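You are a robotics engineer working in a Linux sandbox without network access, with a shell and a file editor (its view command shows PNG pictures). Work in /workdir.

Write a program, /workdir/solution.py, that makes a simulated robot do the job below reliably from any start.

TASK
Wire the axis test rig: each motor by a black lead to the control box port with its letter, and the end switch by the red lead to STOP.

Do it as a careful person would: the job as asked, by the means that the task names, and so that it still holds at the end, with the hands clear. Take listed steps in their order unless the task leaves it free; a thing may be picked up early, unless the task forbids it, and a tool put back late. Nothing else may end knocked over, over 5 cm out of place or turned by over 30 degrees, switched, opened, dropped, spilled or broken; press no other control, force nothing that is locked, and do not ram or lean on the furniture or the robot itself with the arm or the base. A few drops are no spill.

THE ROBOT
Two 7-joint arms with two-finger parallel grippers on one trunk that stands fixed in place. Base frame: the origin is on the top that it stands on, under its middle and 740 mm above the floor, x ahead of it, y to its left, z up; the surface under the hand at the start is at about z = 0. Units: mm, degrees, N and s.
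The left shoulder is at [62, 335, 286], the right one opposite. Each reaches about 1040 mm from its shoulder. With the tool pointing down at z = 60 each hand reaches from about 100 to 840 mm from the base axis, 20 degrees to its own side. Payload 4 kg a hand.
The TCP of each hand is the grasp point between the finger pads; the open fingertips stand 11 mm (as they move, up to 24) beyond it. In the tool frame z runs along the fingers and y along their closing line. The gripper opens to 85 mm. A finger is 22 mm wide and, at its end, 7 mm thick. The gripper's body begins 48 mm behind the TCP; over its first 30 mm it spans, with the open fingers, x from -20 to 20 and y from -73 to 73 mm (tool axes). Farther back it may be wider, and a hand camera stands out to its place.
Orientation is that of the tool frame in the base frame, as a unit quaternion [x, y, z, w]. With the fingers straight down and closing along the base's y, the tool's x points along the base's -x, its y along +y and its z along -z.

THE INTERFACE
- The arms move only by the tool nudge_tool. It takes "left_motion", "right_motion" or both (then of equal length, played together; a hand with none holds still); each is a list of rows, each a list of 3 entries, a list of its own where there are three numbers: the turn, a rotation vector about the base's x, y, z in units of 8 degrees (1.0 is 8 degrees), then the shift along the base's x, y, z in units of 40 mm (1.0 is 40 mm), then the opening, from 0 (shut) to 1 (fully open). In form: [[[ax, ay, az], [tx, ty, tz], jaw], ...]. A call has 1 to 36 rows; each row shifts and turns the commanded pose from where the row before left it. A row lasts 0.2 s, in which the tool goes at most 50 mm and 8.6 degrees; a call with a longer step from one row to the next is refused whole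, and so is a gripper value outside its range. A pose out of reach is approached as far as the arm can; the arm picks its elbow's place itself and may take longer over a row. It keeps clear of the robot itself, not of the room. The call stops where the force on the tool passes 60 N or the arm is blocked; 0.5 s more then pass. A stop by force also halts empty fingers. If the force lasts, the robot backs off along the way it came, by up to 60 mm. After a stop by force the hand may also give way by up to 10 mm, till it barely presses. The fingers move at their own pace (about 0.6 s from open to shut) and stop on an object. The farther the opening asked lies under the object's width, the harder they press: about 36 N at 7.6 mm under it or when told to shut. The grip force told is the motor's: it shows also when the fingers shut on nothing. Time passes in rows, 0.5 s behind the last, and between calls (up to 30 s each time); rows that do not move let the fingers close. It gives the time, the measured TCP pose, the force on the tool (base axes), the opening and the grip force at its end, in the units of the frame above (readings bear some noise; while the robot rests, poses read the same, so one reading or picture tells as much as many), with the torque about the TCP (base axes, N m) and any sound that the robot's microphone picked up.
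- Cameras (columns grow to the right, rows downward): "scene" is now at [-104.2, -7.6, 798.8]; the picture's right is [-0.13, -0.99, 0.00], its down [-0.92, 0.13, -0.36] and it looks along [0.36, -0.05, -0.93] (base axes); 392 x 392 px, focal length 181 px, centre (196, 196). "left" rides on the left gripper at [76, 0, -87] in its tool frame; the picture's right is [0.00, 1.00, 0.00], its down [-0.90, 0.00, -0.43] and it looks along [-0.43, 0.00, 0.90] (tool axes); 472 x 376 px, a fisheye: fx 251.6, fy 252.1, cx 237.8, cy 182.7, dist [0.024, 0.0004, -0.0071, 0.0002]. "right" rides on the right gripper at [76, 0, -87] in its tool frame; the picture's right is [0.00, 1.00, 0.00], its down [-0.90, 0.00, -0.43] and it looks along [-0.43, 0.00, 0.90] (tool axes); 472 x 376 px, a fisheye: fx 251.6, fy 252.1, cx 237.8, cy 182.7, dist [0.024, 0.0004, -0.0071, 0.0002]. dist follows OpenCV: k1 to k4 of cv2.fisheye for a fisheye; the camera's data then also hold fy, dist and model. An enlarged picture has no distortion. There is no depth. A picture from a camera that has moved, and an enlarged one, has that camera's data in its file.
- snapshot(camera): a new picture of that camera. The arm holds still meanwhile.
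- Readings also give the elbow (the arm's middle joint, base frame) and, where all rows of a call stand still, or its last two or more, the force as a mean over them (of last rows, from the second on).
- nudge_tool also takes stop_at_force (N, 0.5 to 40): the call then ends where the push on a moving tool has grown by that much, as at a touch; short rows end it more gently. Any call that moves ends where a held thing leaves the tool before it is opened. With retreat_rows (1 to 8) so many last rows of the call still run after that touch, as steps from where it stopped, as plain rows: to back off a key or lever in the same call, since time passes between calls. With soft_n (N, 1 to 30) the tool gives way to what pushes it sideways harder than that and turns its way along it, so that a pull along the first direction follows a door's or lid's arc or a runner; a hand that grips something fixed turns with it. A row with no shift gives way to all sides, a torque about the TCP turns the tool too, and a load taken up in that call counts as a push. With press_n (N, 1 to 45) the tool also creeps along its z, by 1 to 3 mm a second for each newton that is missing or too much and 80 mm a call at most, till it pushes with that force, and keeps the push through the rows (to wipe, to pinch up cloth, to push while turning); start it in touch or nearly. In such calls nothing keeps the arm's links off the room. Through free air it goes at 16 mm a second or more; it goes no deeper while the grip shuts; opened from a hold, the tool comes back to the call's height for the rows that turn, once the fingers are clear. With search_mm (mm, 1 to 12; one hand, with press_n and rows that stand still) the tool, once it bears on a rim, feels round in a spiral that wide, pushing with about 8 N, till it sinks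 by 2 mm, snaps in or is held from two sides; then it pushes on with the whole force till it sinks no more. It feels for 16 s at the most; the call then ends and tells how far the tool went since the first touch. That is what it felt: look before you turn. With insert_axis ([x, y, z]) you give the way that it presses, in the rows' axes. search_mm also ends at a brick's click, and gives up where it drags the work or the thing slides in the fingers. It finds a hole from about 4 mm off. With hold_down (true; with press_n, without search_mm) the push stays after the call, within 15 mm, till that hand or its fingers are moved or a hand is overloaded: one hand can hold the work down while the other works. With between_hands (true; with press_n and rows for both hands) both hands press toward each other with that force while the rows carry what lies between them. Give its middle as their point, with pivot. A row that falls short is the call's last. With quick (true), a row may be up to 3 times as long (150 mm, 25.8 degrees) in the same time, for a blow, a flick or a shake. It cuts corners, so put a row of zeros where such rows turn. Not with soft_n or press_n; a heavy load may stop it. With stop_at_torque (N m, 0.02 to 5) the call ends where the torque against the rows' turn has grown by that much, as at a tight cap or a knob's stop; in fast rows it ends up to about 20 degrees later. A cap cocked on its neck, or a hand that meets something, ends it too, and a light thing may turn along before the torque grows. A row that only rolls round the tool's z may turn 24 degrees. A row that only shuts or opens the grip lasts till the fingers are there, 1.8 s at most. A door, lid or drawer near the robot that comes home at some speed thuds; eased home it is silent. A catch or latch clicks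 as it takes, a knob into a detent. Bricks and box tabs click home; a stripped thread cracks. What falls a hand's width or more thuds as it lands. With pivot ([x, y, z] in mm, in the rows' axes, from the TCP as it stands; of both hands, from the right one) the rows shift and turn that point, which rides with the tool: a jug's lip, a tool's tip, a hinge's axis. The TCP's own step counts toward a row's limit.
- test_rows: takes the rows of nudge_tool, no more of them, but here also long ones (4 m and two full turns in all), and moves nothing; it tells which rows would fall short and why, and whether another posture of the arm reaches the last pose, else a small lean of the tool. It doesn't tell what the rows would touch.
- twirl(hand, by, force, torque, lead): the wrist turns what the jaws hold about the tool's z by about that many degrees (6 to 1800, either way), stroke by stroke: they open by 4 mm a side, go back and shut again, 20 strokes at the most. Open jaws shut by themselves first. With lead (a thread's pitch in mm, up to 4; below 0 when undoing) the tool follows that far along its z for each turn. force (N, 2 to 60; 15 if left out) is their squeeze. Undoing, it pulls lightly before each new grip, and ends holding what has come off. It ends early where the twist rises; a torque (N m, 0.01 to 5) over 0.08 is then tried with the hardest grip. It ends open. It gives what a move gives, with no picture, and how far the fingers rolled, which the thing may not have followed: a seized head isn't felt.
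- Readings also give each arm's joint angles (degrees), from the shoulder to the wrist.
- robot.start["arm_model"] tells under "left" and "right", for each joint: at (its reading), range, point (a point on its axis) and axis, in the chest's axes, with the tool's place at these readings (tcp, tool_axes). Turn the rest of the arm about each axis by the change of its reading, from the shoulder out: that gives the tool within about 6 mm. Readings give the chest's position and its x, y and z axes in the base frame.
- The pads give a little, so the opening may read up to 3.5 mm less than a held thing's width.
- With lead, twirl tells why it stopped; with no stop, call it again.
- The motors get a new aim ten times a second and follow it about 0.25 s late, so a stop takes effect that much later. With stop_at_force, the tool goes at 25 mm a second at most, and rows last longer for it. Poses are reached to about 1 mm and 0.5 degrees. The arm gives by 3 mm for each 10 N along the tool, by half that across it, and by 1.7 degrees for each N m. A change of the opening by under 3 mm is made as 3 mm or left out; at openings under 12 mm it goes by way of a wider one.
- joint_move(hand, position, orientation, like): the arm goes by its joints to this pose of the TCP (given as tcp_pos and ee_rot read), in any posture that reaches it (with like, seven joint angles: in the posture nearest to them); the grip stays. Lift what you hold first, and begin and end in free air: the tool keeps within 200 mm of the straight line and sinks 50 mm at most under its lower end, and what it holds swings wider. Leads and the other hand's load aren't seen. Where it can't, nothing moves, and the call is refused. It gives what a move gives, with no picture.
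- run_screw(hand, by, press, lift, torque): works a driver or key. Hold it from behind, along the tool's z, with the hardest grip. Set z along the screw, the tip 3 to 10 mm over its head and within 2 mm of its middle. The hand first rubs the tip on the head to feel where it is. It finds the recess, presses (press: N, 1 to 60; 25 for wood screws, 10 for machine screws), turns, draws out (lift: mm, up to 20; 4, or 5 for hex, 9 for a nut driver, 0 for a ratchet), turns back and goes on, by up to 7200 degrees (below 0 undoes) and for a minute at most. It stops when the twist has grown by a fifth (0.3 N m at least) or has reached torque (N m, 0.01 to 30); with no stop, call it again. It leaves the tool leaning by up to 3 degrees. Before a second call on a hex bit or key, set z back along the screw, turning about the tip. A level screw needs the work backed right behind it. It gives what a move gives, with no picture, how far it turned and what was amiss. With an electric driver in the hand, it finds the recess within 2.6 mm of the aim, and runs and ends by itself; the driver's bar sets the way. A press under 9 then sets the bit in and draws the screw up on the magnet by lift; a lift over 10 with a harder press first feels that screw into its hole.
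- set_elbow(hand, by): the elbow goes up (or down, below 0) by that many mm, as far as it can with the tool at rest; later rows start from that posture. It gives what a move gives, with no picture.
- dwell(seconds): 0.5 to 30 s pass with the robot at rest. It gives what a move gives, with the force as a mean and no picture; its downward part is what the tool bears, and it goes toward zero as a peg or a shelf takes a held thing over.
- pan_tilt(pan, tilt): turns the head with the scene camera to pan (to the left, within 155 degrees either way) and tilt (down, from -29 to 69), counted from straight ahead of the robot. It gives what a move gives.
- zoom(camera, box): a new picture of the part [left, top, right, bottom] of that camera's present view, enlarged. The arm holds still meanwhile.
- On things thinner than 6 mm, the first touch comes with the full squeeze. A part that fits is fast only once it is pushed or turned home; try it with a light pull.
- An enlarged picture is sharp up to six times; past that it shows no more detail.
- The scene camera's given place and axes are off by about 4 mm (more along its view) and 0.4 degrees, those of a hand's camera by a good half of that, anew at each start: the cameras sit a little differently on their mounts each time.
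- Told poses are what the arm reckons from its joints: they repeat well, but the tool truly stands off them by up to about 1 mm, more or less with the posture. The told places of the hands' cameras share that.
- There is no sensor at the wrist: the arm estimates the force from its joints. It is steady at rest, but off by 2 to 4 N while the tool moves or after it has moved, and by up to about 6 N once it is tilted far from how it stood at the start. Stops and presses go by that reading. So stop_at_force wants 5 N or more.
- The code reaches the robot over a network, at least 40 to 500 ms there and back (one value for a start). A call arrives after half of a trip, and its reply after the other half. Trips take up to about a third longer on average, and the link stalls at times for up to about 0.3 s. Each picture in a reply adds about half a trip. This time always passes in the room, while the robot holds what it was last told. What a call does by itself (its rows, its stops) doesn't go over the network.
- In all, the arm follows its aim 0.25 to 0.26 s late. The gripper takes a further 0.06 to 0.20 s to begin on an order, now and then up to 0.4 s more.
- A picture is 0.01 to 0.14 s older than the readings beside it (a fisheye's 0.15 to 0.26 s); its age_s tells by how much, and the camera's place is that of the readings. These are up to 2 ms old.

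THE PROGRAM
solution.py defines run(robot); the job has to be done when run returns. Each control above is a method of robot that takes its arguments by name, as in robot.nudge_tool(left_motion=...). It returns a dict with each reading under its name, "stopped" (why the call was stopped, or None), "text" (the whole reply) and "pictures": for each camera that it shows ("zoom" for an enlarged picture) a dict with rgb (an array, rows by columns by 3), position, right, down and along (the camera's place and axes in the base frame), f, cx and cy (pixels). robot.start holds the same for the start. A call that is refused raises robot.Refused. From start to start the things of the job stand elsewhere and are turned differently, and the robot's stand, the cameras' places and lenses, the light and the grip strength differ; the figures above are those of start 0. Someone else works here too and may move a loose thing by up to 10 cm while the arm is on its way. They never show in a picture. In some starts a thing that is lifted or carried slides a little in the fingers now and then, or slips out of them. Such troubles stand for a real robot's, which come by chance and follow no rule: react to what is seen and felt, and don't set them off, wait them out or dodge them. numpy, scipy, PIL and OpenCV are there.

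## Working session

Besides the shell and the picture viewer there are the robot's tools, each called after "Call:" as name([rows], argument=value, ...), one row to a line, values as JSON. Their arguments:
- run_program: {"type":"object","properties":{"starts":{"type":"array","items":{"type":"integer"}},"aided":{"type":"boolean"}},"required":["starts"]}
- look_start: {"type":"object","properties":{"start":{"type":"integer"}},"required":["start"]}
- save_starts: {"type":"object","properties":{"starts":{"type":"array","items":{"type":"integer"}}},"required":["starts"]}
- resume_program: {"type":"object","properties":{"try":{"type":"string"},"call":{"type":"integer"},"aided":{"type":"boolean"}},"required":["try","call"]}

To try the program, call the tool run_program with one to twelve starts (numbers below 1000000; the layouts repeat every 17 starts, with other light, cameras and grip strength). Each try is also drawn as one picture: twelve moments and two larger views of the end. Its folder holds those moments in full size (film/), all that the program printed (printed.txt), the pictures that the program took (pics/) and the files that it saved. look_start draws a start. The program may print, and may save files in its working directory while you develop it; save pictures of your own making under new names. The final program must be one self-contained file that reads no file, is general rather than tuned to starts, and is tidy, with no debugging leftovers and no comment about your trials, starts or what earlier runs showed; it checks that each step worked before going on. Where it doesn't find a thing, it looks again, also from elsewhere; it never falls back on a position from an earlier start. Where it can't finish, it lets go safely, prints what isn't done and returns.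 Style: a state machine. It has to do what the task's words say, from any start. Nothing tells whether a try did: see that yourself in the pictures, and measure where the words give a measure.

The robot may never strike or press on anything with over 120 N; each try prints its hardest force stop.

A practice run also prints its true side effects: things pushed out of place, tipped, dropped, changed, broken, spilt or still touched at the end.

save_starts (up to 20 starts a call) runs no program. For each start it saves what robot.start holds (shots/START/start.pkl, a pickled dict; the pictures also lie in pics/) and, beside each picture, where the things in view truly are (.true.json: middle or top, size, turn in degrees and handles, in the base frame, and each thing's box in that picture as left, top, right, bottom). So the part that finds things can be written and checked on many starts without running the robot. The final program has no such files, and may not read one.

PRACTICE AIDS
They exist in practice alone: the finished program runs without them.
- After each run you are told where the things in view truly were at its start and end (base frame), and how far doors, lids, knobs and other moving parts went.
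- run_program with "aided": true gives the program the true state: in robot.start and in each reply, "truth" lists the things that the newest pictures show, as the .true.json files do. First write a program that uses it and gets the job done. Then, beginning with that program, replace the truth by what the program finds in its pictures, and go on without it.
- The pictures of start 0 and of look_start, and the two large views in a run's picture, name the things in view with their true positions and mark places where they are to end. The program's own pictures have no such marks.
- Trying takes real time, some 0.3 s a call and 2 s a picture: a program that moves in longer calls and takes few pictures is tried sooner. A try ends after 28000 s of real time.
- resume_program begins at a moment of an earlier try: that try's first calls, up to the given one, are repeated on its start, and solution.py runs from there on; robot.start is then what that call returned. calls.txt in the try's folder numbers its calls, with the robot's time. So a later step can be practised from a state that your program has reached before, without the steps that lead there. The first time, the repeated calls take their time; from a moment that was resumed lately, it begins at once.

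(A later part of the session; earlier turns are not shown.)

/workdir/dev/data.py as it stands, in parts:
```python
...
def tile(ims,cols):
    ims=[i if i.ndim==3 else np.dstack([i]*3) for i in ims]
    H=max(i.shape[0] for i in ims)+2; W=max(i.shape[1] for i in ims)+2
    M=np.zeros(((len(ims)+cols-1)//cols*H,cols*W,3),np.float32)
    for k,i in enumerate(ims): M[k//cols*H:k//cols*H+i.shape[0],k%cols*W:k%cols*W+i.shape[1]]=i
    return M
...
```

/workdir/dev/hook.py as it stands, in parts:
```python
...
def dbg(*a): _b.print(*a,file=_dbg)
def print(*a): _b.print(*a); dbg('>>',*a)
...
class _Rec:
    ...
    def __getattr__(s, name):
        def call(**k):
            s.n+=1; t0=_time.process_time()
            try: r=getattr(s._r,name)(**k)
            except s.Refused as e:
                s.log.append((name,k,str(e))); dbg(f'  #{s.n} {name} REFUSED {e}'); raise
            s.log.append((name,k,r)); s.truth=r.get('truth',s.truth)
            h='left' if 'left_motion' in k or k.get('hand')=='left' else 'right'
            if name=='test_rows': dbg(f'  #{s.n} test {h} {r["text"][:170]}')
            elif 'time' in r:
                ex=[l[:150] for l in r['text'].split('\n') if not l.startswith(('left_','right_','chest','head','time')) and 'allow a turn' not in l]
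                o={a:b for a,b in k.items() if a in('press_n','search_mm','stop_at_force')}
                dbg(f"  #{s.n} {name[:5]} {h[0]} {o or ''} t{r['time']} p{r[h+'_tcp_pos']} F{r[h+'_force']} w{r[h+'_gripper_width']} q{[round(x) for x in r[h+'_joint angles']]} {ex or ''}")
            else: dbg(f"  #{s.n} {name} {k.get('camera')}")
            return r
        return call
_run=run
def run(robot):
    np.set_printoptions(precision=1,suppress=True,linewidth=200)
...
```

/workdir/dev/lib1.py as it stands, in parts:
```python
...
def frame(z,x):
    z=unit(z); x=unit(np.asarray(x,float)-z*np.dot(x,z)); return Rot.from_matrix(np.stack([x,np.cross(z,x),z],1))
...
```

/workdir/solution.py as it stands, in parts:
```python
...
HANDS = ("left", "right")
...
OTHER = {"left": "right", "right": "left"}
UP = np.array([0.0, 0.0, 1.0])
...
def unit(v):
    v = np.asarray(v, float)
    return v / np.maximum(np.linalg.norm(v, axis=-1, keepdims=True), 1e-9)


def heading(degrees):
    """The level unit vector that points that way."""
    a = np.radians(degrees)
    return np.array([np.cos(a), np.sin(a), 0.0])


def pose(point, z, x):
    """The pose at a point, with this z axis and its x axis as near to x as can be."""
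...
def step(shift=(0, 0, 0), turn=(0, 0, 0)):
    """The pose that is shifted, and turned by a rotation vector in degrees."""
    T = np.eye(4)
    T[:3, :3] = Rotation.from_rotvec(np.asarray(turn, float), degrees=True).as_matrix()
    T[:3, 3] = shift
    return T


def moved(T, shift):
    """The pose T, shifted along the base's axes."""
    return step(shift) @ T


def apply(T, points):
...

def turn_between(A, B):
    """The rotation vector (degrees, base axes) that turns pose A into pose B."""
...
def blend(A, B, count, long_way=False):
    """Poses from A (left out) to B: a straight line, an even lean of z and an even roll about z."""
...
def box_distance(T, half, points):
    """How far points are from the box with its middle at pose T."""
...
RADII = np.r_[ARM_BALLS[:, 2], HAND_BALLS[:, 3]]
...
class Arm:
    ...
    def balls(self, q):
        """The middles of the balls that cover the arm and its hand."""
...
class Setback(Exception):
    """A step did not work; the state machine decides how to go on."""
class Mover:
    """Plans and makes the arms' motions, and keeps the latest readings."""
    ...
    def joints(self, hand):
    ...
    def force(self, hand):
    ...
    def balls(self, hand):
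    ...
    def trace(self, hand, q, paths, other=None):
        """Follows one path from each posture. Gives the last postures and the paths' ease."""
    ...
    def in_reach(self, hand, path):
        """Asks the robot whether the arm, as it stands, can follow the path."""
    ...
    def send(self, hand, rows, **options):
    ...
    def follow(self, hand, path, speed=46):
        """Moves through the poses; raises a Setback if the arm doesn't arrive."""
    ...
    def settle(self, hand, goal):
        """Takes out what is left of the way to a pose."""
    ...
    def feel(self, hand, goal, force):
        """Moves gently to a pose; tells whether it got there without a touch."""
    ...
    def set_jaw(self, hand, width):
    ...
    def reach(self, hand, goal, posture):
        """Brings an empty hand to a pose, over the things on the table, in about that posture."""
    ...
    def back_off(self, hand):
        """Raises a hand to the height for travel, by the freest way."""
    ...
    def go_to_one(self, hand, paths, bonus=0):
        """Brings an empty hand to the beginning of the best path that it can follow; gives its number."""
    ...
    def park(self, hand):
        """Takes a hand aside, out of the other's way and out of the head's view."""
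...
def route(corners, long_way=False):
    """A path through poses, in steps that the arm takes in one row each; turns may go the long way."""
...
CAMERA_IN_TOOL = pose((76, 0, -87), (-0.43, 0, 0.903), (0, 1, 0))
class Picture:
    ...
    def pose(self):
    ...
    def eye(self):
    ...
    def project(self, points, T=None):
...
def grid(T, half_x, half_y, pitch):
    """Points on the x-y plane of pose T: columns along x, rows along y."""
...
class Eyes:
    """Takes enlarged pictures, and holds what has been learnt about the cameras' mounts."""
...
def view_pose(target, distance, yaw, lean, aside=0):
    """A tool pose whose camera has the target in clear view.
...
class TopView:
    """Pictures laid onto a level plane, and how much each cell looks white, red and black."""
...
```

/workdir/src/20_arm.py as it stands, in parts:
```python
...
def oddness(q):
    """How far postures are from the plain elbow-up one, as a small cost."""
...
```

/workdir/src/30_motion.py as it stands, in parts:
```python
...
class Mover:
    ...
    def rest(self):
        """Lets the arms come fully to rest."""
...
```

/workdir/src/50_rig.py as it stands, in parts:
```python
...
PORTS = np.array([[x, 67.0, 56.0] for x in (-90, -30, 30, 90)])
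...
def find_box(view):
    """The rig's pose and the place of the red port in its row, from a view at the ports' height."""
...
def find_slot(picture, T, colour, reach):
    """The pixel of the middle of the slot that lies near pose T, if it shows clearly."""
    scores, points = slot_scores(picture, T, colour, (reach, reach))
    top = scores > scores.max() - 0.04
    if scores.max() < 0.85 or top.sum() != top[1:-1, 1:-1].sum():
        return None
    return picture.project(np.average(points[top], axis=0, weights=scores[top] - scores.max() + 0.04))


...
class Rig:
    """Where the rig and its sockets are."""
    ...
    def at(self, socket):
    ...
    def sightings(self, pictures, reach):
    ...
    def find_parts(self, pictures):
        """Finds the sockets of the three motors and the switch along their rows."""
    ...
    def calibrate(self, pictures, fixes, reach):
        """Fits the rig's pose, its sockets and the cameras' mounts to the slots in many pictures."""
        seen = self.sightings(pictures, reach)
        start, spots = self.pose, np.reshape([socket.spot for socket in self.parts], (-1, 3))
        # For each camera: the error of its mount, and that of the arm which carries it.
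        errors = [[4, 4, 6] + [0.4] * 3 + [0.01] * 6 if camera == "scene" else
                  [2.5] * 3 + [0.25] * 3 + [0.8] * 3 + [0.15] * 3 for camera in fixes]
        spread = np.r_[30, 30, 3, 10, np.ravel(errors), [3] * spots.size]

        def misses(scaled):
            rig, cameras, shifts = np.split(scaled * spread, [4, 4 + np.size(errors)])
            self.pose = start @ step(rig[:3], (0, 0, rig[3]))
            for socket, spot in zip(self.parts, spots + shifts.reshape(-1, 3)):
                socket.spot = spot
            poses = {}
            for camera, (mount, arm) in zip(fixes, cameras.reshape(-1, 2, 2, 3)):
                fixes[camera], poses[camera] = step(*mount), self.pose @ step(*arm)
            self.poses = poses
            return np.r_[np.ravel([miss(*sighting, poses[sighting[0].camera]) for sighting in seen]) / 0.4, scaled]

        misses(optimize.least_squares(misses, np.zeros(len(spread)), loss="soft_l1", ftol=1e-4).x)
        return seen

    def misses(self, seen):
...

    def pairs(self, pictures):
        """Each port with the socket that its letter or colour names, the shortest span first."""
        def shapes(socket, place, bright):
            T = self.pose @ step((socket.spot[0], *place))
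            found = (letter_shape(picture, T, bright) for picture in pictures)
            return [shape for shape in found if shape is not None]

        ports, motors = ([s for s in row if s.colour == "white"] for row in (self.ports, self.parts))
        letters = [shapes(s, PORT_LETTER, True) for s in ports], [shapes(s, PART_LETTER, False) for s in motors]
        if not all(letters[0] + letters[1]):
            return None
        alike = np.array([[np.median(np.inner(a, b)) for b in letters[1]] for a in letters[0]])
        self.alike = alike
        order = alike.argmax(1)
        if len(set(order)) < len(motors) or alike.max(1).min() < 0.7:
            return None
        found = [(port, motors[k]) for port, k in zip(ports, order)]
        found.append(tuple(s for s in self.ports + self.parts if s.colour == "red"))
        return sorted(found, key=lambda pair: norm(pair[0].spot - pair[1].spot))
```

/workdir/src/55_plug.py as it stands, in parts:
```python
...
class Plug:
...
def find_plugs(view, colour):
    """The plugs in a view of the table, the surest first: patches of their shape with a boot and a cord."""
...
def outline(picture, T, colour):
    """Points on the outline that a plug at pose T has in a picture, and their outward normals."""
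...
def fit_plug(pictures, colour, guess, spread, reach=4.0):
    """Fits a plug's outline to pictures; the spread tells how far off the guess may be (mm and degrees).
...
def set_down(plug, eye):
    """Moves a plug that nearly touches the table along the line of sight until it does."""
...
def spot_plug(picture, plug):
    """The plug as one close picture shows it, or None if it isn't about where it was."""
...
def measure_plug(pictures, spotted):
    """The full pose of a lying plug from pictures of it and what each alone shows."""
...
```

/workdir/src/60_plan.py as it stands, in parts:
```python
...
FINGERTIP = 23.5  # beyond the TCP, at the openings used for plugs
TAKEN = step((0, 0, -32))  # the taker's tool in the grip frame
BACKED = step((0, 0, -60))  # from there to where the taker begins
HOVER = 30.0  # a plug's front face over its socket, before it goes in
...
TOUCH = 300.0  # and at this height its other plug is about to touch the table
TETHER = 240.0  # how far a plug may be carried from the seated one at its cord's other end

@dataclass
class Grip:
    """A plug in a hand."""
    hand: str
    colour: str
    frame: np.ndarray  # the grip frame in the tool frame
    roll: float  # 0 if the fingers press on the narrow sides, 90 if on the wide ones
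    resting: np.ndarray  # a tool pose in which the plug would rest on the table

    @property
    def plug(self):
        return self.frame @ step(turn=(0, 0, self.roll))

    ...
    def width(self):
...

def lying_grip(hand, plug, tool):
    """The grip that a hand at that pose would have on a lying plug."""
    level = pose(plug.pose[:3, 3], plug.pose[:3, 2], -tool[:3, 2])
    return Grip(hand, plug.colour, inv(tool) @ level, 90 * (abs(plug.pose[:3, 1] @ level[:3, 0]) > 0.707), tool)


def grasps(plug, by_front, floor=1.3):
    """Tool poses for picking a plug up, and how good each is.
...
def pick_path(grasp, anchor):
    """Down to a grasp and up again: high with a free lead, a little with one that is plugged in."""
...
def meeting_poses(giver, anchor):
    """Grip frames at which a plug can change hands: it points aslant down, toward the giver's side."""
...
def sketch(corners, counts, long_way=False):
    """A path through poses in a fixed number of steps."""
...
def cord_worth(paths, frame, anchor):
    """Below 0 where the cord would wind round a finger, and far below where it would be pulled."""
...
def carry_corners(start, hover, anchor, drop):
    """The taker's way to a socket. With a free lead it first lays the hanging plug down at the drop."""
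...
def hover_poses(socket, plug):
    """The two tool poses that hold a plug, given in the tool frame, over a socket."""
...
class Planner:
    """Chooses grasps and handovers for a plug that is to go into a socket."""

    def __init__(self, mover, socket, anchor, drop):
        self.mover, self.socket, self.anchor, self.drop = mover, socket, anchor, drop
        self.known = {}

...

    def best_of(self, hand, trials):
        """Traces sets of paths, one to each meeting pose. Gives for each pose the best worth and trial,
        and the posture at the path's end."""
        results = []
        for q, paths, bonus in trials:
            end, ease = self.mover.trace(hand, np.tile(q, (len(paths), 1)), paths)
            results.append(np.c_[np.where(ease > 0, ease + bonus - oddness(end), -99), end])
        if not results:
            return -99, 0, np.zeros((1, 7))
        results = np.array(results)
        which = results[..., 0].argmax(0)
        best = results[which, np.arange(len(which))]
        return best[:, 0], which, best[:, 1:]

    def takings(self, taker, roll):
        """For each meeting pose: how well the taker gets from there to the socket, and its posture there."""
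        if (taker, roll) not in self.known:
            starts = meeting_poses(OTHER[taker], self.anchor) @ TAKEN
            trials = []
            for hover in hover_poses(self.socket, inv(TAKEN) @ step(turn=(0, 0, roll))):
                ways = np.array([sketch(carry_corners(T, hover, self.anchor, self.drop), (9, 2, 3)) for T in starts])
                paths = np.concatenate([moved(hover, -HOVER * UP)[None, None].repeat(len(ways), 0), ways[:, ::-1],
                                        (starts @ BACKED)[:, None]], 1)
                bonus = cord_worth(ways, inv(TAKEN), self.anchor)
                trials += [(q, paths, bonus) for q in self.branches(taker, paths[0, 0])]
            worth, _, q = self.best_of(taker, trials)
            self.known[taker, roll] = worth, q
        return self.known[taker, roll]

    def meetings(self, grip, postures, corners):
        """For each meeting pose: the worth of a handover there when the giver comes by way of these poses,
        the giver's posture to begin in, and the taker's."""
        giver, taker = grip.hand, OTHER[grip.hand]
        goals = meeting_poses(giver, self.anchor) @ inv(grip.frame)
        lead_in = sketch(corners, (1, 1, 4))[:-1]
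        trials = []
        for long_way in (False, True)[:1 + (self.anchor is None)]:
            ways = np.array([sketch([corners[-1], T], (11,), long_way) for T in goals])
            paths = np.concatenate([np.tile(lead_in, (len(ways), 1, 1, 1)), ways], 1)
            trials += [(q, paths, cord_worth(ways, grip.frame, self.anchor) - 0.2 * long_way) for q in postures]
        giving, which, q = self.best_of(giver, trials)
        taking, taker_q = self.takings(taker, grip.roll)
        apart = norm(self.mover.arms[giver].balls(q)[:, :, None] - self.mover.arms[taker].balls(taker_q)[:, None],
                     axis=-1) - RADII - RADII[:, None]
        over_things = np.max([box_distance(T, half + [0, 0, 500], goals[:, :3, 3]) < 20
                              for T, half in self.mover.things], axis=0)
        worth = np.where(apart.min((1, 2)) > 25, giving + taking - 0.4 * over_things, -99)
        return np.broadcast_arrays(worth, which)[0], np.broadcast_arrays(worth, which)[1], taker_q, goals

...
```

```bash
cd /workdir; python - <<'E'
s=open('src/60_plan.py').read()
s=s.replace('''    def __init__(self, mover, socket, anchor, drop):
        self.mover, self.socket, self.anchor, self.drop = mover, socket, anchor, drop
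''','''    def __init__(self, mover, socket, anchor, drops):
        self.mover, self.socket, self.anchor, self.drops = mover, socket, anchor, drops
''')
a=s.index('    def takings('); b=s.index('    def meetings(')
s=s[:a]+'''    def carries(self, hand, start, plug):
        """The ways from a pose to the socket that a hand may take: their corners and worth, the best first."""
        hovers = hover_poses(self.socket, plug)
        options = [(carry_corners(start, hover, self.anchor, drop), long_way, bonus - 0.3 * long_way)
                   for hover in hovers for bonus, drop in self.drops for long_way in (False, True)]
        ways = np.array([sketch(corners, (12, 2, 3), long_way) for corners, long_way, _ in options])
        paths = np.concatenate([ways, moved(ways[:, -1:], -HOVER * UP)], 1)
        _, ease = self.mover.trace(hand, np.repeat(self.mover.joints(hand), len(paths), 0), paths)
        worth = ease + [bonus for _, _, bonus in options] + cord_worth(ways, plug, self.anchor)
        return [route(*options[k][:2]) for k in np.argsort(-worth) if ease[k] > 0 and worth[k] > -5]

    def takings(self, taker, roll):
        """For each meeting pose: how well the taker gets from there to the socket, and its posture there."""
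        if (taker, roll) not in self.known:
            starts = meeting_poses(OTHER[taker], self.anchor) @ TAKEN
            hovers = hover_poses(self.socket, inv(TAKEN) @ step(turn=(0, 0, roll)))
            seats = moved(hovers, -HOVER * UP)
            postures = [self.branches(taker, seat) for seat in seats]
            for bonus, drop in self.drops:
                trials = []
                for hover, seat, branches in zip(hovers, seats, postures):
                    ways = np.array([sketch(carry_corners(T, hover, self.anchor, drop), (9, 2, 3)) for T in starts])
                    paths = np.concatenate([np.tile(seat, (len(ways), 1, 1, 1)), ways[:, ::-1],
                                            (starts @ BACKED)[:, None]], 1)
                    trials += [(q, paths, bonus + cord_worth(ways, inv(TAKEN), self.anchor)) for q in branches]
                worth, _, q = self.best_of(taker, trials, len(starts))
                self.known[taker, roll] = worth, q
                if np.mean(worth > -5) > 0.1:
                    break
        return self.known[taker, roll]

'''+s[b:]
s=s.replace('def best_of(self, hand, trials):','def best_of(self, hand, trials, count):')
s=s.replace('''        results = []
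        for q, paths, bonus in trials:
            end, ease = self.mover.trace(hand, np.tile(q, (len(paths), 1)), paths)
            results.append(np.c_[np.where(ease > 0, ease + bonus - oddness(end), -99), end])
        if not results:
            return -99, 0, np.zeros((1, 7))
        results = np.array(results)
        which = results[..., 0].argmax(0)
        best = results[which, np.arange(len(which))]
        return best[:, 0], which, best[:, 1:]
''','''        best, which, last = np.full(count, -99.0), np.zeros(count, int), np.zeros((count, 7))
        for k, (q, paths, bonus) in enumerate(trials):
            end, ease = self.mover.trace(hand, np.tile(q, (count, 1)), paths)
            worth = ease + bonus - oddness(end)
            better = (ease > 0) & (worth > best)
            best[better], which[better], last[better] = worth[better], k, end[better]
        return best, which, last
''')
a=s.index('    def meetings(')
s=s[:a]+'''    def meetings(self, grip, postures, lead_in):
        """The handovers open to a giver that begins in one of these postures and first follows a path.

        Each is a worth, the giver's first posture, its way on from the path, and the taker's posture."""
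        giver, taker = grip.hand, OTHER[grip.hand]
        goals = meeting_poses(giver, self.anchor) @ inv(grip.frame)
        taking, taker_q = self.takings(taker, grip.roll)
        goals, taker_q, taking = (values[taking > -5] for values in (goals, taker_q, taking))
        if not len(goals):
            return []
        trials = []
        for long_way in (False, True):
            ways = np.array([sketch([lead_in[-1], T], (12,), long_way) for T in goals])
            paths = np.concatenate([np.tile(lead_in, (len(ways), 1, 1, 1)), ways], 1)
            trials += [(q, paths, cord_worth(ways, grip.frame, self.anchor) - 0.3 * long_way) for q in postures]
        giving, which, q = self.best_of(giver, trials, len(goals))
        apart = norm(self.mover.arms[giver].balls(q)[:, :, None] - self.mover.arms[taker].balls(taker_q)[:, None],
                     axis=-1) - RADII - RADII[:, None]
        over_things = np.max([box_distance(T, half + [0, 0, 500], goals[:, :3, 3]) < 20
                              for T, half in self.mover.things], axis=0)
        worth = np.where(apart.min((1, 2)) > 25, giving + taking - 0.4 * over_things, -99)
        return [(worth[k], trials[which[k]][0], route([lead_in[-1], goals[k]], which[k] >= len(postures)), taker_q[k])
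                for k in np.argsort(-worth)[:12] if worth[k] > -5]

    def pick(self, hand, plug, by_front, floor):
        """The best way for a hand to pick a plug up, or None."""
        poses, bonus = grasps(plug, by_front, floor)
        paths = np.array([sketch(pick_path(T, self.anchor), (1, 1, 4)) for T in poses])
        begin, _, worth = self.mover.postures(hand, paths)
        for k in np.argsort(-worth - bonus + 99 * (worth <= 0))[:min(2, np.sum(worth > 0))]:
            if not by_front:
                return Pick(worth[k] + bonus[k], hand, plug, poses[k], begin[k], by_front)
            found = self.meetings(lying_grip(hand, plug, poses[k]), self.branches(hand, paths[k, 0]), paths[k])
            if found:
                return Pick(found[0][0] + bonus[k], hand, plug, poses[k], found[0][1], by_front)
        return None
'''
s=s.replace('''def lying_grip(''','''@dataclass
class Pick:
    """A way to pick a plug up."""
    worth: float
    hand: str
    plug: Plug
    grasp: np.ndarray
    posture: np.ndarray  # over the grasp
    by_front: bool


def lying_grip(''')
open('src/60_plan.py','w').write(s)
E
cat > src/65_table.py <<'E'

# ---------------------------------------------------------------- the table

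TABLE_MIDDLE, TABLE_HALF = np.array([240.0, 0, 0]), (410, 620)
TILES = [np.array([x, y, 0.0]) for x in (30, 430) for y in (-400, 0, 400)]


class Table:
    """What lies on the table round the rig, and where there is room."""

    def __init__(self, pictures, rig, mover):
        self.view = view = TopView(pictures, TABLE_MIDDLE + 8 * UP, TABLE_HALF, 1.5)
        self.rig, self.mover = rig, mover
        ground = np.log(cv2.medianBlur(view.rgb.astype(np.uint8), 45) + 8.0)
        off_rig = box_distance(*rig.body, view.points)
        mat = np.median(ground[(off_rig > 25) & (off_rig < 70) & view.seen], axis=0)
        small = np.abs(np.log(cv2.GaussianBlur(view.rgb, (0, 0), 1) + 8) - ground).max(-1) > 0.3
        foreign = (np.abs(ground - mat).max(-1) > 0.38) | ~view.seen
        self.litter = cv2.GaussianBlur(np.float32(small), (0, 0), 20 / view.pitch)
        self.margin = ndimage.distance_transform_edt(np.pad(~foreign, 1))[1:-1, 1:-1] * view.pitch

    def plugs(self, colour):
        return [plug for plug in find_plugs(self.view, colour)
                if plug.score > 0.5 and box_distance(*self.rig.body, plug.middle) > 3]

    def crowding(self, plug):
        """From 0 to 1: how much cord lies where the fingers would come down on a plug."""
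        points = apply(plug.pose, np.array([[0, y, z] for y in (-21, -17, -13, 13, 17, 21) for z in range(-20, 21, 3)]))
        cords = np.maximum(self.view.marks["black"], self.view.marks["red"])
        return min(1, 6 * self.view.at(cords, points).mean())

    def room(self, points):
        """Up to 0 for free spots that hands can work at; the lower, the more crowded or cramped."""
        fixed = [box_distance(T, half, points + 30 * UP) - 90 for T, half in self.mover.post]
        fixed += [norm((points - arm.column[0])[..., :2], axis=-1) - 130 for arm in self.mover.arms.values()]
        gap = np.minimum.reduce(fixed + [box_distance(*self.rig.body, points) - 25,
                                         self.view.at(self.margin, points)])
        return -np.maximum(50 - gap, 0) / 25 - 5 * self.view.at(self.litter, points)

    def drops(self, port):
        """Spots for the far plug of a lead that goes into a port, with their worth, the best first."""
        options = list(itertools.product(range(-100, 101, 20), (160, 200)))
        ways = np.array([step(turn=(0, 0, a))[:3, :3] @ port[:3, 1] for a, _ in options])
        spots = port[:3, 3] * [1, 1, 0] + ways * [[far] for _, far in options]
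        worth = self.room(spots) + 0.5 * self.room(spots + 25 * ways) + 0.3 * self.room(spots - 40 * ways)
        worth -= [abs(a) / 250 + (200 - far) / 200 for a, far in options]
        picks = np.array([[grasps(Plug("white", pose(spot + 6 * UP, way, UP)), True)[0][0]]
                          for spot, way in zip(spots, ways)])
        eases = np.array([self.mover.postures(hand, picks)[2] for hand in HANDS])
        worth += (eases.max(0) - 3) + 0.1 * (eases.min(0) > 0)
        return [(worth[k] - worth.max(), spots[k]) for k in np.argsort(-worth)[:5]]

    def lay_corners(self, grip, start, anchor):
        """Ways to lay a held plug down with its lead behind it, and their worth."""
        resting = moved(grip.resting, -(grip.resting @ grip.frame)[:3, 3] * [1, 1, 0] + 1.5 * UP)
        ahead = unit(((resting @ grip.frame)[:3, 2] + 0.3 * resting[:3, 0]) * [1, 1, 0])
        turns = np.array([step(turn=(0, 0, a)) for a in range(0, 360, 30)])
        spots = grid(step((370, 0, 0)), 240, 320, 40).reshape(-1, 3)
        spots, turns = np.repeat(spots, len(turns), 0), np.tile(turns, (len(spots), 1, 1))
        ways = turns[:, :3, :3] @ ahead
        worth = self.room(spots) + self.room(spots + 60 * ways) / 2 - norm(spots - [400, 0, 0], axis=1) / 500
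        if anchor is None:
            worth += sum(self.room(spots - back * ways) for back in (60, 120, 180)) / 3 + np.abs(ways[:, 1]) / 5
        else:
            away = (spots - anchor) * [1, 1, 0]
            worth += np.sum(unit(away) * ways, axis=1) - 99 * (norm(away, axis=1) > TETHER - 25)
        found = []
        for k in np.argsort(-worth)[:80]:
            down = moved(turns[k] @ resting, spots[k])
            over = moved(down, TOUCH * UP - 170 * ways[k] if anchor is None else 130 * UP)
            above = moved(over, UP * max(0, start[2, 3] - over[2, 3]) * (anchor is None))
            found.append((worth[k], [start, above, over, moved(down, 25 * UP), down]))
        return found
E
cat > src/70_job.py <<'E'

# ---------------------------------------------------------------- the job

MOST_SETBACKS = 25
PUSHES = (15, 25, 35, 45)  # N, tried in turn until a plug snaps home


class Job:
    """The state machine: each state is a method that returns the next one."""

    def __init__(self, robot):
        self.robot = robot
        self.mover = Mover(robot)
        self.eyes = Eyes(robot, self.mover)
        self.rig = self.table = self.planner = None
        self.pairs = []  # ports with the sockets that they are to be wired to
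        self.target = self.anchor = None  # the socket to fill, and where the lead's other end is seated
        self.pick = self.grip = None
        self.landing = None  # where the far plug of the lead in work was laid
        self.shunned = []  # places where picking went wrong
        self.setbacks = 0

    def run(self):
        state = self.find_rig
        while state:
            dbg("STATE", state.__name__)
            try:
                state = state()
            except (Setback, self.robot.Refused) as why:
                print(f"{state.__name__}: {why}")
                self.setbacks += 1
                state = self.recover if self.setbacks <= MOST_SETBACKS + 2 else None
        undone = sum(not socket.filled for pair in self.pairs for socket in pair)
        print("All leads are wired." if self.pairs and not undone else
              f"Not done: {undone} plugs are not in their sockets." if self.pairs else
              "Not done: the rig and its letters could not be made out.")

    # -- looking

    def overview(self):
        for hand in HANDS:
            self.mover.park(hand)
        return [self.eyes.take("scene", tile, 240) for tile in TILES]

    def look_from(self, hand, target, radius, distance, yaw, lean):
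        """A hand's picture of a place, from as near to that direction as the arm can get; or None."""
        changes = np.array(list(itertools.product((0, 50), (0, -25, 25), (0, -15, 15), (0, -15, 15))))
        poses = np.array([view_pose(target, *(change + [distance, yaw, lean, 0])) for change in changes])
        try:
            self.mover.go_to_one(hand, poses[:, None], -np.abs(changes) @ (1 / np.array([200, 100, 50, 60])))
        except Setback:
            return None
        return self.eyes.take(hand, target, radius)

    def closer_overview(self):
        """Pictures of the table by the hands, which see behind what hides things from the head."""
        pictures = []
        for hand, spots in (("left", TILES[1:3] + TILES[5:]), ("right", TILES[:1] + TILES[3:5])):
            for spot in spots:
                spot = spot * [1, 0.7, 1] + [60, 0, 0]
                pictures.append(self.look_from(hand, spot, 260, 400, 0, 15))
            self.mover.park(hand)
        return [picture for picture in pictures if picture]

    def find_rig(self):
        """Finds the rig, measures its sockets from all round and reads the letters."""
        for look in (self.overview, self.closer_overview):
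            T, red_port = find_box(TopView(look(), TABLE_MIDDLE + PORTS[0, 2] * UP, TABLE_HALF, 2))
            if T is not None:
                break
        else:
            raise Setback("the control box is not to be seen")
        rig = Rig(T, red_port)
        self.mover.things = [rig.body]
        middle = apply(T, (0, 0, 55))
        pictures = [self.eyes.take("scene", middle, 170)]
        for hand in HANDS:
            for yaw, lean in ((90, 20), (0, -5), (270, 20), (180, 0)):
                pictures.append(self.look_from(hand, middle, 150, 230, yaw + 10 * self.setbacks, lean))
            self.mover.park(hand)
        pictures = [picture for picture in pictures if picture]
        if not (rig.calibrate(pictures, self.eyes.fixes, 18) and rig.find_parts(pictures)
                and rig.calibrate(pictures, self.eyes.fixes, 4)):
            raise Setback("the rig's sockets are not all to be seen")
        self.pairs = rig.pairs(pictures)
        if not self.pairs:
            raise Setback("the letters are not legible")
        self.rig = rig
        dbg("RIG", rig.pose[:3, 3], [(a.spot, b.spot) for a, b in self.pairs], self.eyes.fixes)
        return self.survey

    def survey(self):
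        """Looks over the table and chooses the next socket."""
        pictures = self.overview()
        self.rig.track(pictures)
        self.mover.things = [self.rig.body]
        self.table = Table(pictures, self.rig, self.mover)
        open_pairs = [pair for pair in self.pairs if not all(socket.filled for socket in pair)]
        if not open_pairs:
            return None
        pair = max(open_pairs, key=lambda pair: any(socket.filled for socket in pair))
        self.target, other = sorted(pair, key=lambda socket: socket.filled)
        self.anchor = apply(self.rig.at(other), (BODY + BOOT + 10) * UP) if other.filled else None
        socket = self.rig.at(self.target)
        drops = [(0, None)] if other.filled else self.table.drops(socket)
        self.planner = Planner(self.mover, socket, self.anchor, drops)
        dbg("TARGET", self.target.spot, drops)
        return self.choose

    def candidates(self):
        """The loose plugs that would do for the target."""
        colour = self.target.colour
        plugs = self.table.plugs(colour)
        dbg("PLUGS", [(p.middle[:2].round().tolist(), round(float(p.score), 2)) for p in plugs])
        loose = sum(not socket.filled and socket.colour == colour for pair in self.pairs for socket in pair)
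        plugs = plugs[:loose + len(self.shunned)]
        if self.anchor is None:
            return plugs
        plugs = [plug for plug in plugs if norm(plug.middle - self.anchor) < 330]
        return sorted(plugs, key=lambda plug: norm(plug.middle - self.landing))[:1]

    def choose(self):
        """Chooses a plug, a hand and a grasp."""
        plugs = self.candidates()
        for by_front in (True, False):
            picks = [self.planner.pick(hand, set_down(plug, plug.middle + UP), by_front, 1.3)
                     for plug in plugs for hand in HANDS]
            picks = [pick for pick in picks if pick]
            if picks:
                self.pick = max(picks, key=lambda pick: (
                    pick.worth + 4 * pick.plug.score - self.table.crowding(pick.plug)
                    - sum(norm(pick.plug.middle - place) < 15 for place in self.shunned)))
                dbg("PICK", self.pick.hand, self.pick.plug.middle, self.pick.worth, by_front)
                return self.measure
        raise Setback(f"no {self.target.colour} plug is to be had")

    # -- picking

    def measure(self):
        """Looks at the chosen plug from two sides and puts the hand over it."""
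        mover, hand, plug = self.mover, self.pick.hand, self.pick.plug
        self.shunned.append(plug.middle)
        over = pick_path(self.pick.grasp, self.anchor)[0]
        mover.reach(hand, over, self.pick.posture)
        pictures = [self.eyes.take(hand, plug.middle, 55)]
        shifts = np.array([100 * heading(a) + rise * UP for a in range(0, 360, 30) for rise in (20, 60)])
        sides = np.array([blend(over, moved(over, shift), 3) for shift in shifts])
        _, ease = mover.trace(hand, np.repeat(mover.joints(hand), len(sides), 0), sides)
        sight = unit((sides[:, -1] @ CAMERA_IN_TOOL)[:, :3, 3] - plug.middle)
        worth = np.minimum(ease, 0.4) + sight[:, 2] - 2 * sight @ unit(pictures[0].eye - plug.middle)
        worth += np.abs(shifts @ over[:3, 1]) / 500 - np.maximum(shifts @ over[:3, 0], 0) / 100
        mover.follow(hand, sides[np.argmax(worth + 9 * (ease > 0))])
        pictures.append(self.eyes.take(hand, plug.middle, 55))
        mover.follow(hand, [over])
        spotted = [spot_plug(picture, plug) for picture in pictures]
        if None in spotted:
            raise Setback("the plug is not where it was seen")
        plug = measure_plug(pictures, spotted)
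        dbg("FIT lying", plug.score, plug.pose[:3].T); show(pictures, plug)
        if plug.score < 0.55:
            raise Setback("the plug's outline is unclear")
        self.pick = (self.pick.by_front and self.planner.pick(hand, plug, True, 1.3)
                     or self.planner.pick(hand, plug, False, 1.3))
        if not self.pick:
            raise Setback("the plug lies awkwardly for this hand")
        return self.pick_up

    def pick_up(self):
        mover, hand, plug = self.mover, self.pick.hand, self.pick.plug
        path = pick_path(self.pick.grasp, self.anchor)
        mover.reach(hand, path[0], self.pick.posture)
        if not mover.in_reach(hand, route(path)):
            raise Setback("the arm can't get down to the plug")
        pictures = [self.eyes.take(hand, plug.middle, 40)]
        fresh = fit_plug(pictures, plug.colour, plug.pose, (0.5, 3, 3, 1, 1, 1), 5)
        dbg("FIT again", fresh.score, fresh.middle - plug.middle); show(pictures, fresh)
        if fresh.score < 0.5:
            raise Setback("the plug has been moved")
        grasp = moved(self.pick.grasp, (fresh.middle - plug.middle) * [1, 1, 0])
        grip = lying_grip(hand, fresh, grasp)
        mover.set_jaw(hand, WIDE[plug.colour] + 12)
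        mover.follow(hand, [grasp @ step((0, 0, -18))], speed=25)
        if not mover.feel(hand, grasp, 10) and norm((mover.tool(hand) - grasp)[:3, 3]) > 2.5:
            raise Setback("the fingers came down on something")
        mover.set_jaw(hand, 0)
        grip.roll = 90 * (mover.width(hand) < (WIDE[plug.colour] + THICK) / 2 + 0.3)
        if abs(mover.width(hand) - grip.width - 0.3) > 1.5:
            raise Setback(f"the fingers closed to {mover.width(hand)} mm, not on the plug alone")
        self.grip = grip
        self.shunned.pop()
        mover.follow(hand, path[2:], speed=25)
        self.check_grip()
        return self.present if self.pick.by_front else self.lay_down

    def check_grip(self):
        if abs(self.mover.width(self.grip.hand) - self.grip.width) > 2.5:
            self.grip = None
            raise Setback("the plug slipped out of the fingers")

    def lay_down(self):
        """Lays the held plug on a free part of the table."""
        mover, hand = self.mover, self.grip.hand
        options = self.table.lay_corners(self.grip, mover.aim[hand], self.anchor)
        paths = np.array([sketch(corners, (12, 2, 3, 1)) for _, corners in options])
        _, ease = mover.trace(hand, np.repeat(mover.joints(hand), len(paths), 0), paths)
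        worth = ease + [worth for worth, _ in options] + cord_worth(paths, self.grip.frame, self.anchor)
        for k in np.argsort(-worth + 99 * (ease <= 0))[:min(5, np.sum(ease > 0))]:
            corners = options[k][1]
            if mover.in_reach(hand, route(corners)):
                mover.follow(hand, route(corners[:-1]), speed=30)
                mover.feel(hand, corners[-1], 8)
                self.landing = (corners[-1] @ self.grip.frame)[:3, 3]
                self.let_go(hand)
                return self.survey
        raise Setback("there is no place to lay the plug")

    def let_go(self, hand):
        """Opens the fingers a little and draws them straight back."""
        self.grip = None
        self.mover.set_jaw(hand, max(self.mover.width(hand), 28))
        self.mover.follow(hand, [self.mover.aim[hand] @ step((0, 0, -60))], speed=20)

    # -- handing over

    def present(self):
        """Holds the plug out and brings the other hand behind it."""
        mover, giver, taker = self.mover, self.grip.hand, OTHER[self.grip.hand]
        for _, _, way, posture in self.planner.meetings(self.grip, mover.joints(giver), mover.aim[giver][None]):
            if mover.in_reach(giver, way):
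                mover.follow(giver, way, speed=30)
                self.check_grip()
                mover.set_jaw(taker, 38)
                mover.reach(taker, way[-1] @ self.grip.frame @ TAKEN @ BACKED, posture)
                return self.hand_over
        raise Setback("the hands can't meet")

    def see_held(self, cameras, doubt):
        """Measures how the plug sits in the fingers, as the first camera has it."""
        self.check_grip()
        grip = self.grip
        self.mover.rest()
        tool = self.mover.tool(grip.hand)
        pictures = [self.eyes.take(camera, apply(tool @ grip.plug, (0, 0, -6)), 35) for camera in cameras]
        spread = np.array([doubt, 1, doubt, 1.5, 3 * doubt, 1.5])[[1, 0, 2, 4, 3, 5] if grip.roll else range(6)]
        fit = fit_plug(pictures, grip.colour, tool @ grip.plug, spread, 5)
        change = inv(grip.plug) @ inv(tool) @ fit.pose
        dbg("FIT held", cameras, fit.score, change[:3, 3], turn_between(np.eye(4), change)); show(pictures, fit)
        if fit.score > 0.5:
            grip.frame = inv(tool) @ fit.pose @ step(turn=(0, 0, -grip.roll))
        return fit.score > 0.5

    def hand_over(self):
        mover, grip = self.mover, self.grip
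        giver, taker = grip.hand, OTHER[grip.hand]
        if not self.see_held((taker, giver), 4):
            raise Setback("the plug is not to be made out in the fingers")
        covered = -apply(inv(grip.frame), [(-11, 0, FINGERTIP), (-11, 0, FINGERTIP - 16)])[:, 2].min()
        if covered > 11 or grip.frame[0, 2] < 0.9:
            raise Setback("the plug has slid too far in the fingers")
        held = mover.tool(giver) @ grip.frame
        closing = mover.tool(giver)[:3, 1]
        behind = max(covered, 4) + 2.5 + FINGERTIP
        take = pose(held[:3, 3], held[:3, 2], np.cross(closing, held[:3, 2])) @ step((0, 0, -behind))
        mover.follow(taker, [take @ BACKED, take @ step((0, 0, -15))], speed=20)
        if not mover.feel(taker, take, 10):
            raise Setback("the hands touched")
        mover.set_jaw(taker, 0)
        if abs(mover.width(taker) - mover.width(giver)) > 1.5:
            raise Setback(f"the fingers closed to {mover.width(taker)} mm, not on the plug alone")
        upright = pose((behind + TONGUE) * UP, -UP, heading(0))
        self.grip = Grip(taker, grip.colour, inv(take) @ held, grip.roll, upright)
        mover.set_jaw(giver, 34)
        mover.follow(giver, [mover.aim[giver] @ step((20, 0, -40))], speed=20)
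        if not self.see_held((taker, giver), 2):
            raise Setback("the plug is not to be made out in the fingers")
        mover.follow(giver, [mover.aim[giver] @ step((0, 0, -40))])
        mover.park(giver)
        return self.carry

    # -- plugging in

    def carry(self):
        mover, hand = self.mover, self.grip.hand
        for way in self.planner.carries(hand, mover.aim[hand], self.grip.plug)[:6]:
            if mover.in_reach(hand, np.concatenate([way, moved(way[-1:], -HOVER * UP)])):
                mover.follow(hand, way, speed=25)
                if self.anchor is None:
                    self.landing = way[np.argmin(np.abs(way[:, 2, 3] - TOUCH)), :3, 3] * [1, 1, 0]
                return self.aim_plug
        raise Setback("the arm can't take the plug to the socket")

    def aim_plug(self):
        """Lines the plug up with the slot, as the hand's own camera sees both."""
        hand = self.grip.hand
        if not self.see_held((hand,), 0.7):
            raise Setback("the plug is not to be made out in the fingers")
        socket = self.rig.at(self.target)
        picture = self.eyes.take(hand, socket[:3, 3], 40)
        pixel = find_slot(picture, socket, self.target.colour, 6)
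        show([picture])
        if pixel is not None:
            ray = picture.ray(pixel)
            found = picture.eye + ray * (socket[2, 3] - picture.eye[2]) / ray[2]
            dbg("SLOT", found - socket[:3, 3])
            socket[:3, 3] = found
        hover = min(hover_poses(socket, self.grip.plug), key=lambda T: norm(turn_between(T, self.mover.aim[hand])))
        self.seat = moved(hover, -HOVER * UP)
        return self.insert

    def insert(self):
        mover, hand = self.mover, self.grip.hand
        for search in ({}, {"search_mm": 4}):
            start = moved(self.seat, (TONGUE + 4) * UP)
            mover.follow(hand, [start], speed=10)
            mover.settle(hand, start)
            mover.rest()
            idle = mover.force(hand)[2]
            mover.feel(hand, self.seat, 6)
            snapped = False
            for push in PUSHES[3 * bool(search):]:
                mover.send(hand, [[[0, 0, 0], [0, 0, 0], 0]] * 10, press_n=push, insert_axis=[0, 0, -1], **search)
                snapped = "snap" in mover.now["text"]
                height = mover.tool(hand)[2, 3] - self.seat[2, 3]
                dbg("PUSH", push, height, snapped)
                if snapped or height < 1:
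                    break
            for _ in range(4):
                load = mover.force(hand)[2] - idle
                if load > 5:
                    mover.send(hand, [[[0, 0, 0], [0, 0, 0.3 * load / 40], 0]])
            if height < 3:
                return self.release
        raise Setback("the plug did not go in")

    def release(self):
        hand = self.grip.hand
        self.target.filled = True
        self.let_go(hand)
        picture = self.eyes.take(hand, self.rig.at(self.target)[:3, 3] + 10 * UP, 50)
        show([picture])
        self.mover.back_off(hand)
        self.shunned.clear()
        return self.survey

    def recover(self):
        """Gets the hands free after a setback."""
        raise SystemExit


def run(robot):
    Job(robot).run()
E
python - <<'E'
s=open('/workdir/src/50_rig.py').read()
s=s.replace('''            self.poses = poses
''','').replace('''        seen = self.sightings(pictures, reach)
        start, spots''','''        seen = self.sightings(pictures, reach)
        if len(seen) < 8:
            return False
        start, spots''')
a=s.index('''        misses(optimize.least_squares'''); b=s.index('    def pairs(')
s=s[:a]+'''        off = misses(optimize.least_squares(misses, np.zeros(len(spread)), loss="soft_l1", ftol=1e-4).x)
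        return np.median(np.abs(off)) < 2

    def track(self, pictures):
        pass

'''+s[b:]
s=s.replace("        self.alike = alike\n","")
s=s.replace('''        if not all(letters[0] + letters[1]):
            return None''','''        if not all(letters[0] + letters[1]):
            return []''').replace('''< 0.7:
            return None
        found = [(port''','''< 0.7:
            return []
        found = [(port''')
open('/workdir/src/50_rig.py','w').write(s)
s=open('/workdir/dev/hook.py').read()
s=s.replace("_run=run\n",'''_shown=[]
def show(pictures,plug=None):
    for p in pictures:
        im=np.clip(p.rgb,0,255).astype(np.uint8).copy()
        if plug is not None:
            try:
                for u in p.project(outline(p,plug.pose,plug.colour)[0]): cv2.circle(im,tuple(np.round(u*16).astype(int)),22,(0,255,0),-1,cv2.LINE_AA,4)
            except Exception: pass
        im=cv2.resize(im,(280,280),interpolation=cv2.INTER_AREA)
        cv2.putText(im,f'{_REC[0].n} {p.camera[0]} '+(f'{plug.score:.2f}' if plug else ''),(2,14),0,.5,(255,255,0),1)
        cv2.imwrite(f'v{len(_shown):03d}.jpg',im[...,::-1]); _shown.append(1)
_REC=[None]
_run=run
''').replace("t0=_time.process_time()\n    try: _run(rec)\n    except Exception:","t0=_time.process_time(); _REC[0]=rec\n    try: _run(rec)\n    except BaseException:")
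open('/workdir/dev/hook.py','w').write(s)
E
cat src/*.py dev/hook.py > solution.py; python -c "import ast;ast.parse(open('solution.py').read())"; python -m pyflakes solution.py 2>/dev/null | head
```

```text
(no output)
```

Call:
run_program(starts=[4,7], aided=true)

```text
start 4: the program ran to its end; ended at 193 s after 109 calls; force stops 0; side effects: none; picture: runs/014_start4/film.png
truly, at the start (base frame, mm): black motor lead middle [435.0, 142.0, 8.0]; motor plug middle [416.0, 237.0, 6.0], turned 46.0 degrees; motor plug middle [456.0, 237.0, 6.0], turned 23.0 degrees; black motor lead middle [518.0, 123.0, 5.0]; motor plug middle [512.0, 220.0, 6.0], turned 37.0 degrees; motor plug middle [552.0, 215.0, 6.0], turned 41.0 degrees; black motor lead middle [-4.0, -225.0, 10.0]; motor plug middle [79.0, -215.0, 6.0], turned 67.0 degrees; motor plug middle [87.0, -255.0, 6.0], turned -13.0 degrees; red switch lead middle [403.0, 58.0, 9.0]; switch plug middle [355.0, 144.0, 6.0], turned -173.0 degrees; switch plug middle [394.0, 155.0, 6.0], turned 110.0 degrees; axis test rig middle [180.0, 6.0, 34.0], turned -93.0 degrees; orange t-shirt middle [245.0, -443.0, 30.0], its own corners (two of the hem, then the upper outer ends) [[266.0, -366.0, 2.0], [216.0, -432.0, 5.0], [159.0, -431.0, 1.0], [334.0, -388.0, 1.0]], the middle of its top edge [220.0, -541.0, 9.0], 18% lying open
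truly, at the end (base frame, mm): black motor lead middle [435.0, 142.0, 8.0]; motor plug middle [416.0, 237.0, 6.0], turned 46.0 degrees; motor plug middle [456.0, 237.0, 6.0], turned 23.0 degrees; black motor lead middle [269.0, -106.0, 57.0]; motor plug middle [376.0, -102.0, 10.0], turned -85.0 degrees; motor plug middle [246.0, -28.0, 67.0], turned -93.0 degrees; black motor lead middle [-4.0, -225.0, 10.0]; motor plug middle [79.0, -215.0, 6.0], turned 67.0 degrees; motor plug middle [87.0, -255.0, 6.0], turned -13.0 degrees; red switch lead middle [403.0, 58.0, 9.0]; switch plug middle [355.0, 144.0, 6.0], turned -173.0 degrees; switch plug middle [394.0, 155.0, 6.0], turned 110.0 degrees; axis test rig middle [180.0, 6.0, 34.0], turned -93.0 degrees; yellow towel middle [247.0, 556.0, 19.0], its own corners [[304.0, 503.0, 1.0], [344.0, 577.0, 1.0], [125.0, 589.0, 1.0], [177.0, 426.0, 1.0]], 27% lying open; orange terminal plug middle [312.0, 716.0, 18.0], turned -90.0 degrees; memory stick middle [268.0, 716.0, 28.0], turned -90.0 degrees
release: the right arm did not arrive (out of reach)
Traceback (most recent call last):
  File "solution.py", line 1575, in run
    try: _run(rec)
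         ~~~~^^^^^
  File "solution.py", line 1532, in run
    Job(robot).run()
    ~~~~~~~~~~~~~~^^
  File "solution.py", line 1209, in run
    state = state()
  File "solution.py", line 1528, in recover
    raise SystemExit
SystemExit

cpu 9.1 calls 109

start 7: the program ran to its end; ended at 131 s after 82 calls; force stops 0; side effects: rig lead x b is still touched; picture: runs/014_start7/film.png
truly, at the start (base frame, mm): black motor lead middle [450.0, 257.0, 15.0]; motor plug middle [441.0, 325.0, 6.0], turned -158.0 degrees; motor plug middle [481.0, 328.0, 6.0], turned -60.0 degrees; black motor lead middle [573.0, 120.0, 4.0]; motor plug middle [514.0, 197.0, 6.0], turned 72.0 degrees; motor plug middle [549.0, 216.0, 6.0], turned 80.0 degrees; black motor lead middle [0.0, -119.0, 12.0]; motor plug middle [77.0, -162.0, 6.0], turned 16.0 degrees; motor plug middle [54.0, -196.0, 6.0], turned -90.0 degrees; red switch lead middle [363.0, 201.0, 10.0]; switch plug middle [303.0, 266.0, 6.0], turned -72.0 degrees; switch plug middle [341.0, 279.0, 6.0], turned 110.0 degrees; axis test rig middle [178.0, 52.0, 34.0], turned -83.0 degrees
truly, at the end (base frame, mm): black motor lead middle [485.0, -73.0, 385.0]; motor plug middle [494.0, -63.0, 292.0], turned -153.0 degrees; motor plug middle [522.0, -10.0, 413.0], turned -83.0 degrees; black motor lead middle [573.0, 120.0, 4.0]; motor plug middle [514.0, 197.0, 6.0], turned 72.0 degrees; motor plug middle [549.0, 216.0, 6.0], turned 80.0 degrees; black motor lead middle [0.0, -119.0, 12.0]; motor plug middle [77.0, -162.0, 6.0], turned 16.0 degrees; motor plug middle [54.0, -196.0, 6.0], turned -90.0 degrees; red switch lead middle [363.0, 201.0, 10.0]; switch plug middle [303.0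, 266.0, 6.0], turned -72.0 degrees; switch plug middle [341.0, 279.0, 6.0], turned 110.0 degrees
hand_over: the plug is not to be made out in the fingers
Traceback (most recent call last):
  File "solution.py", line 1575, in run
    try: _run(rec)
         ~~~~^^^^^
  File "solution.py", line 1532, in run
    Job(robot).run()
    ~~~~~~~~~~~~~~^^
  File "solution.py", line 1209, in run
    state = state()
  File "solution.py", line 1528, in recover
    raise SystemExit
SystemExit

cpu 8.8 calls 82
```

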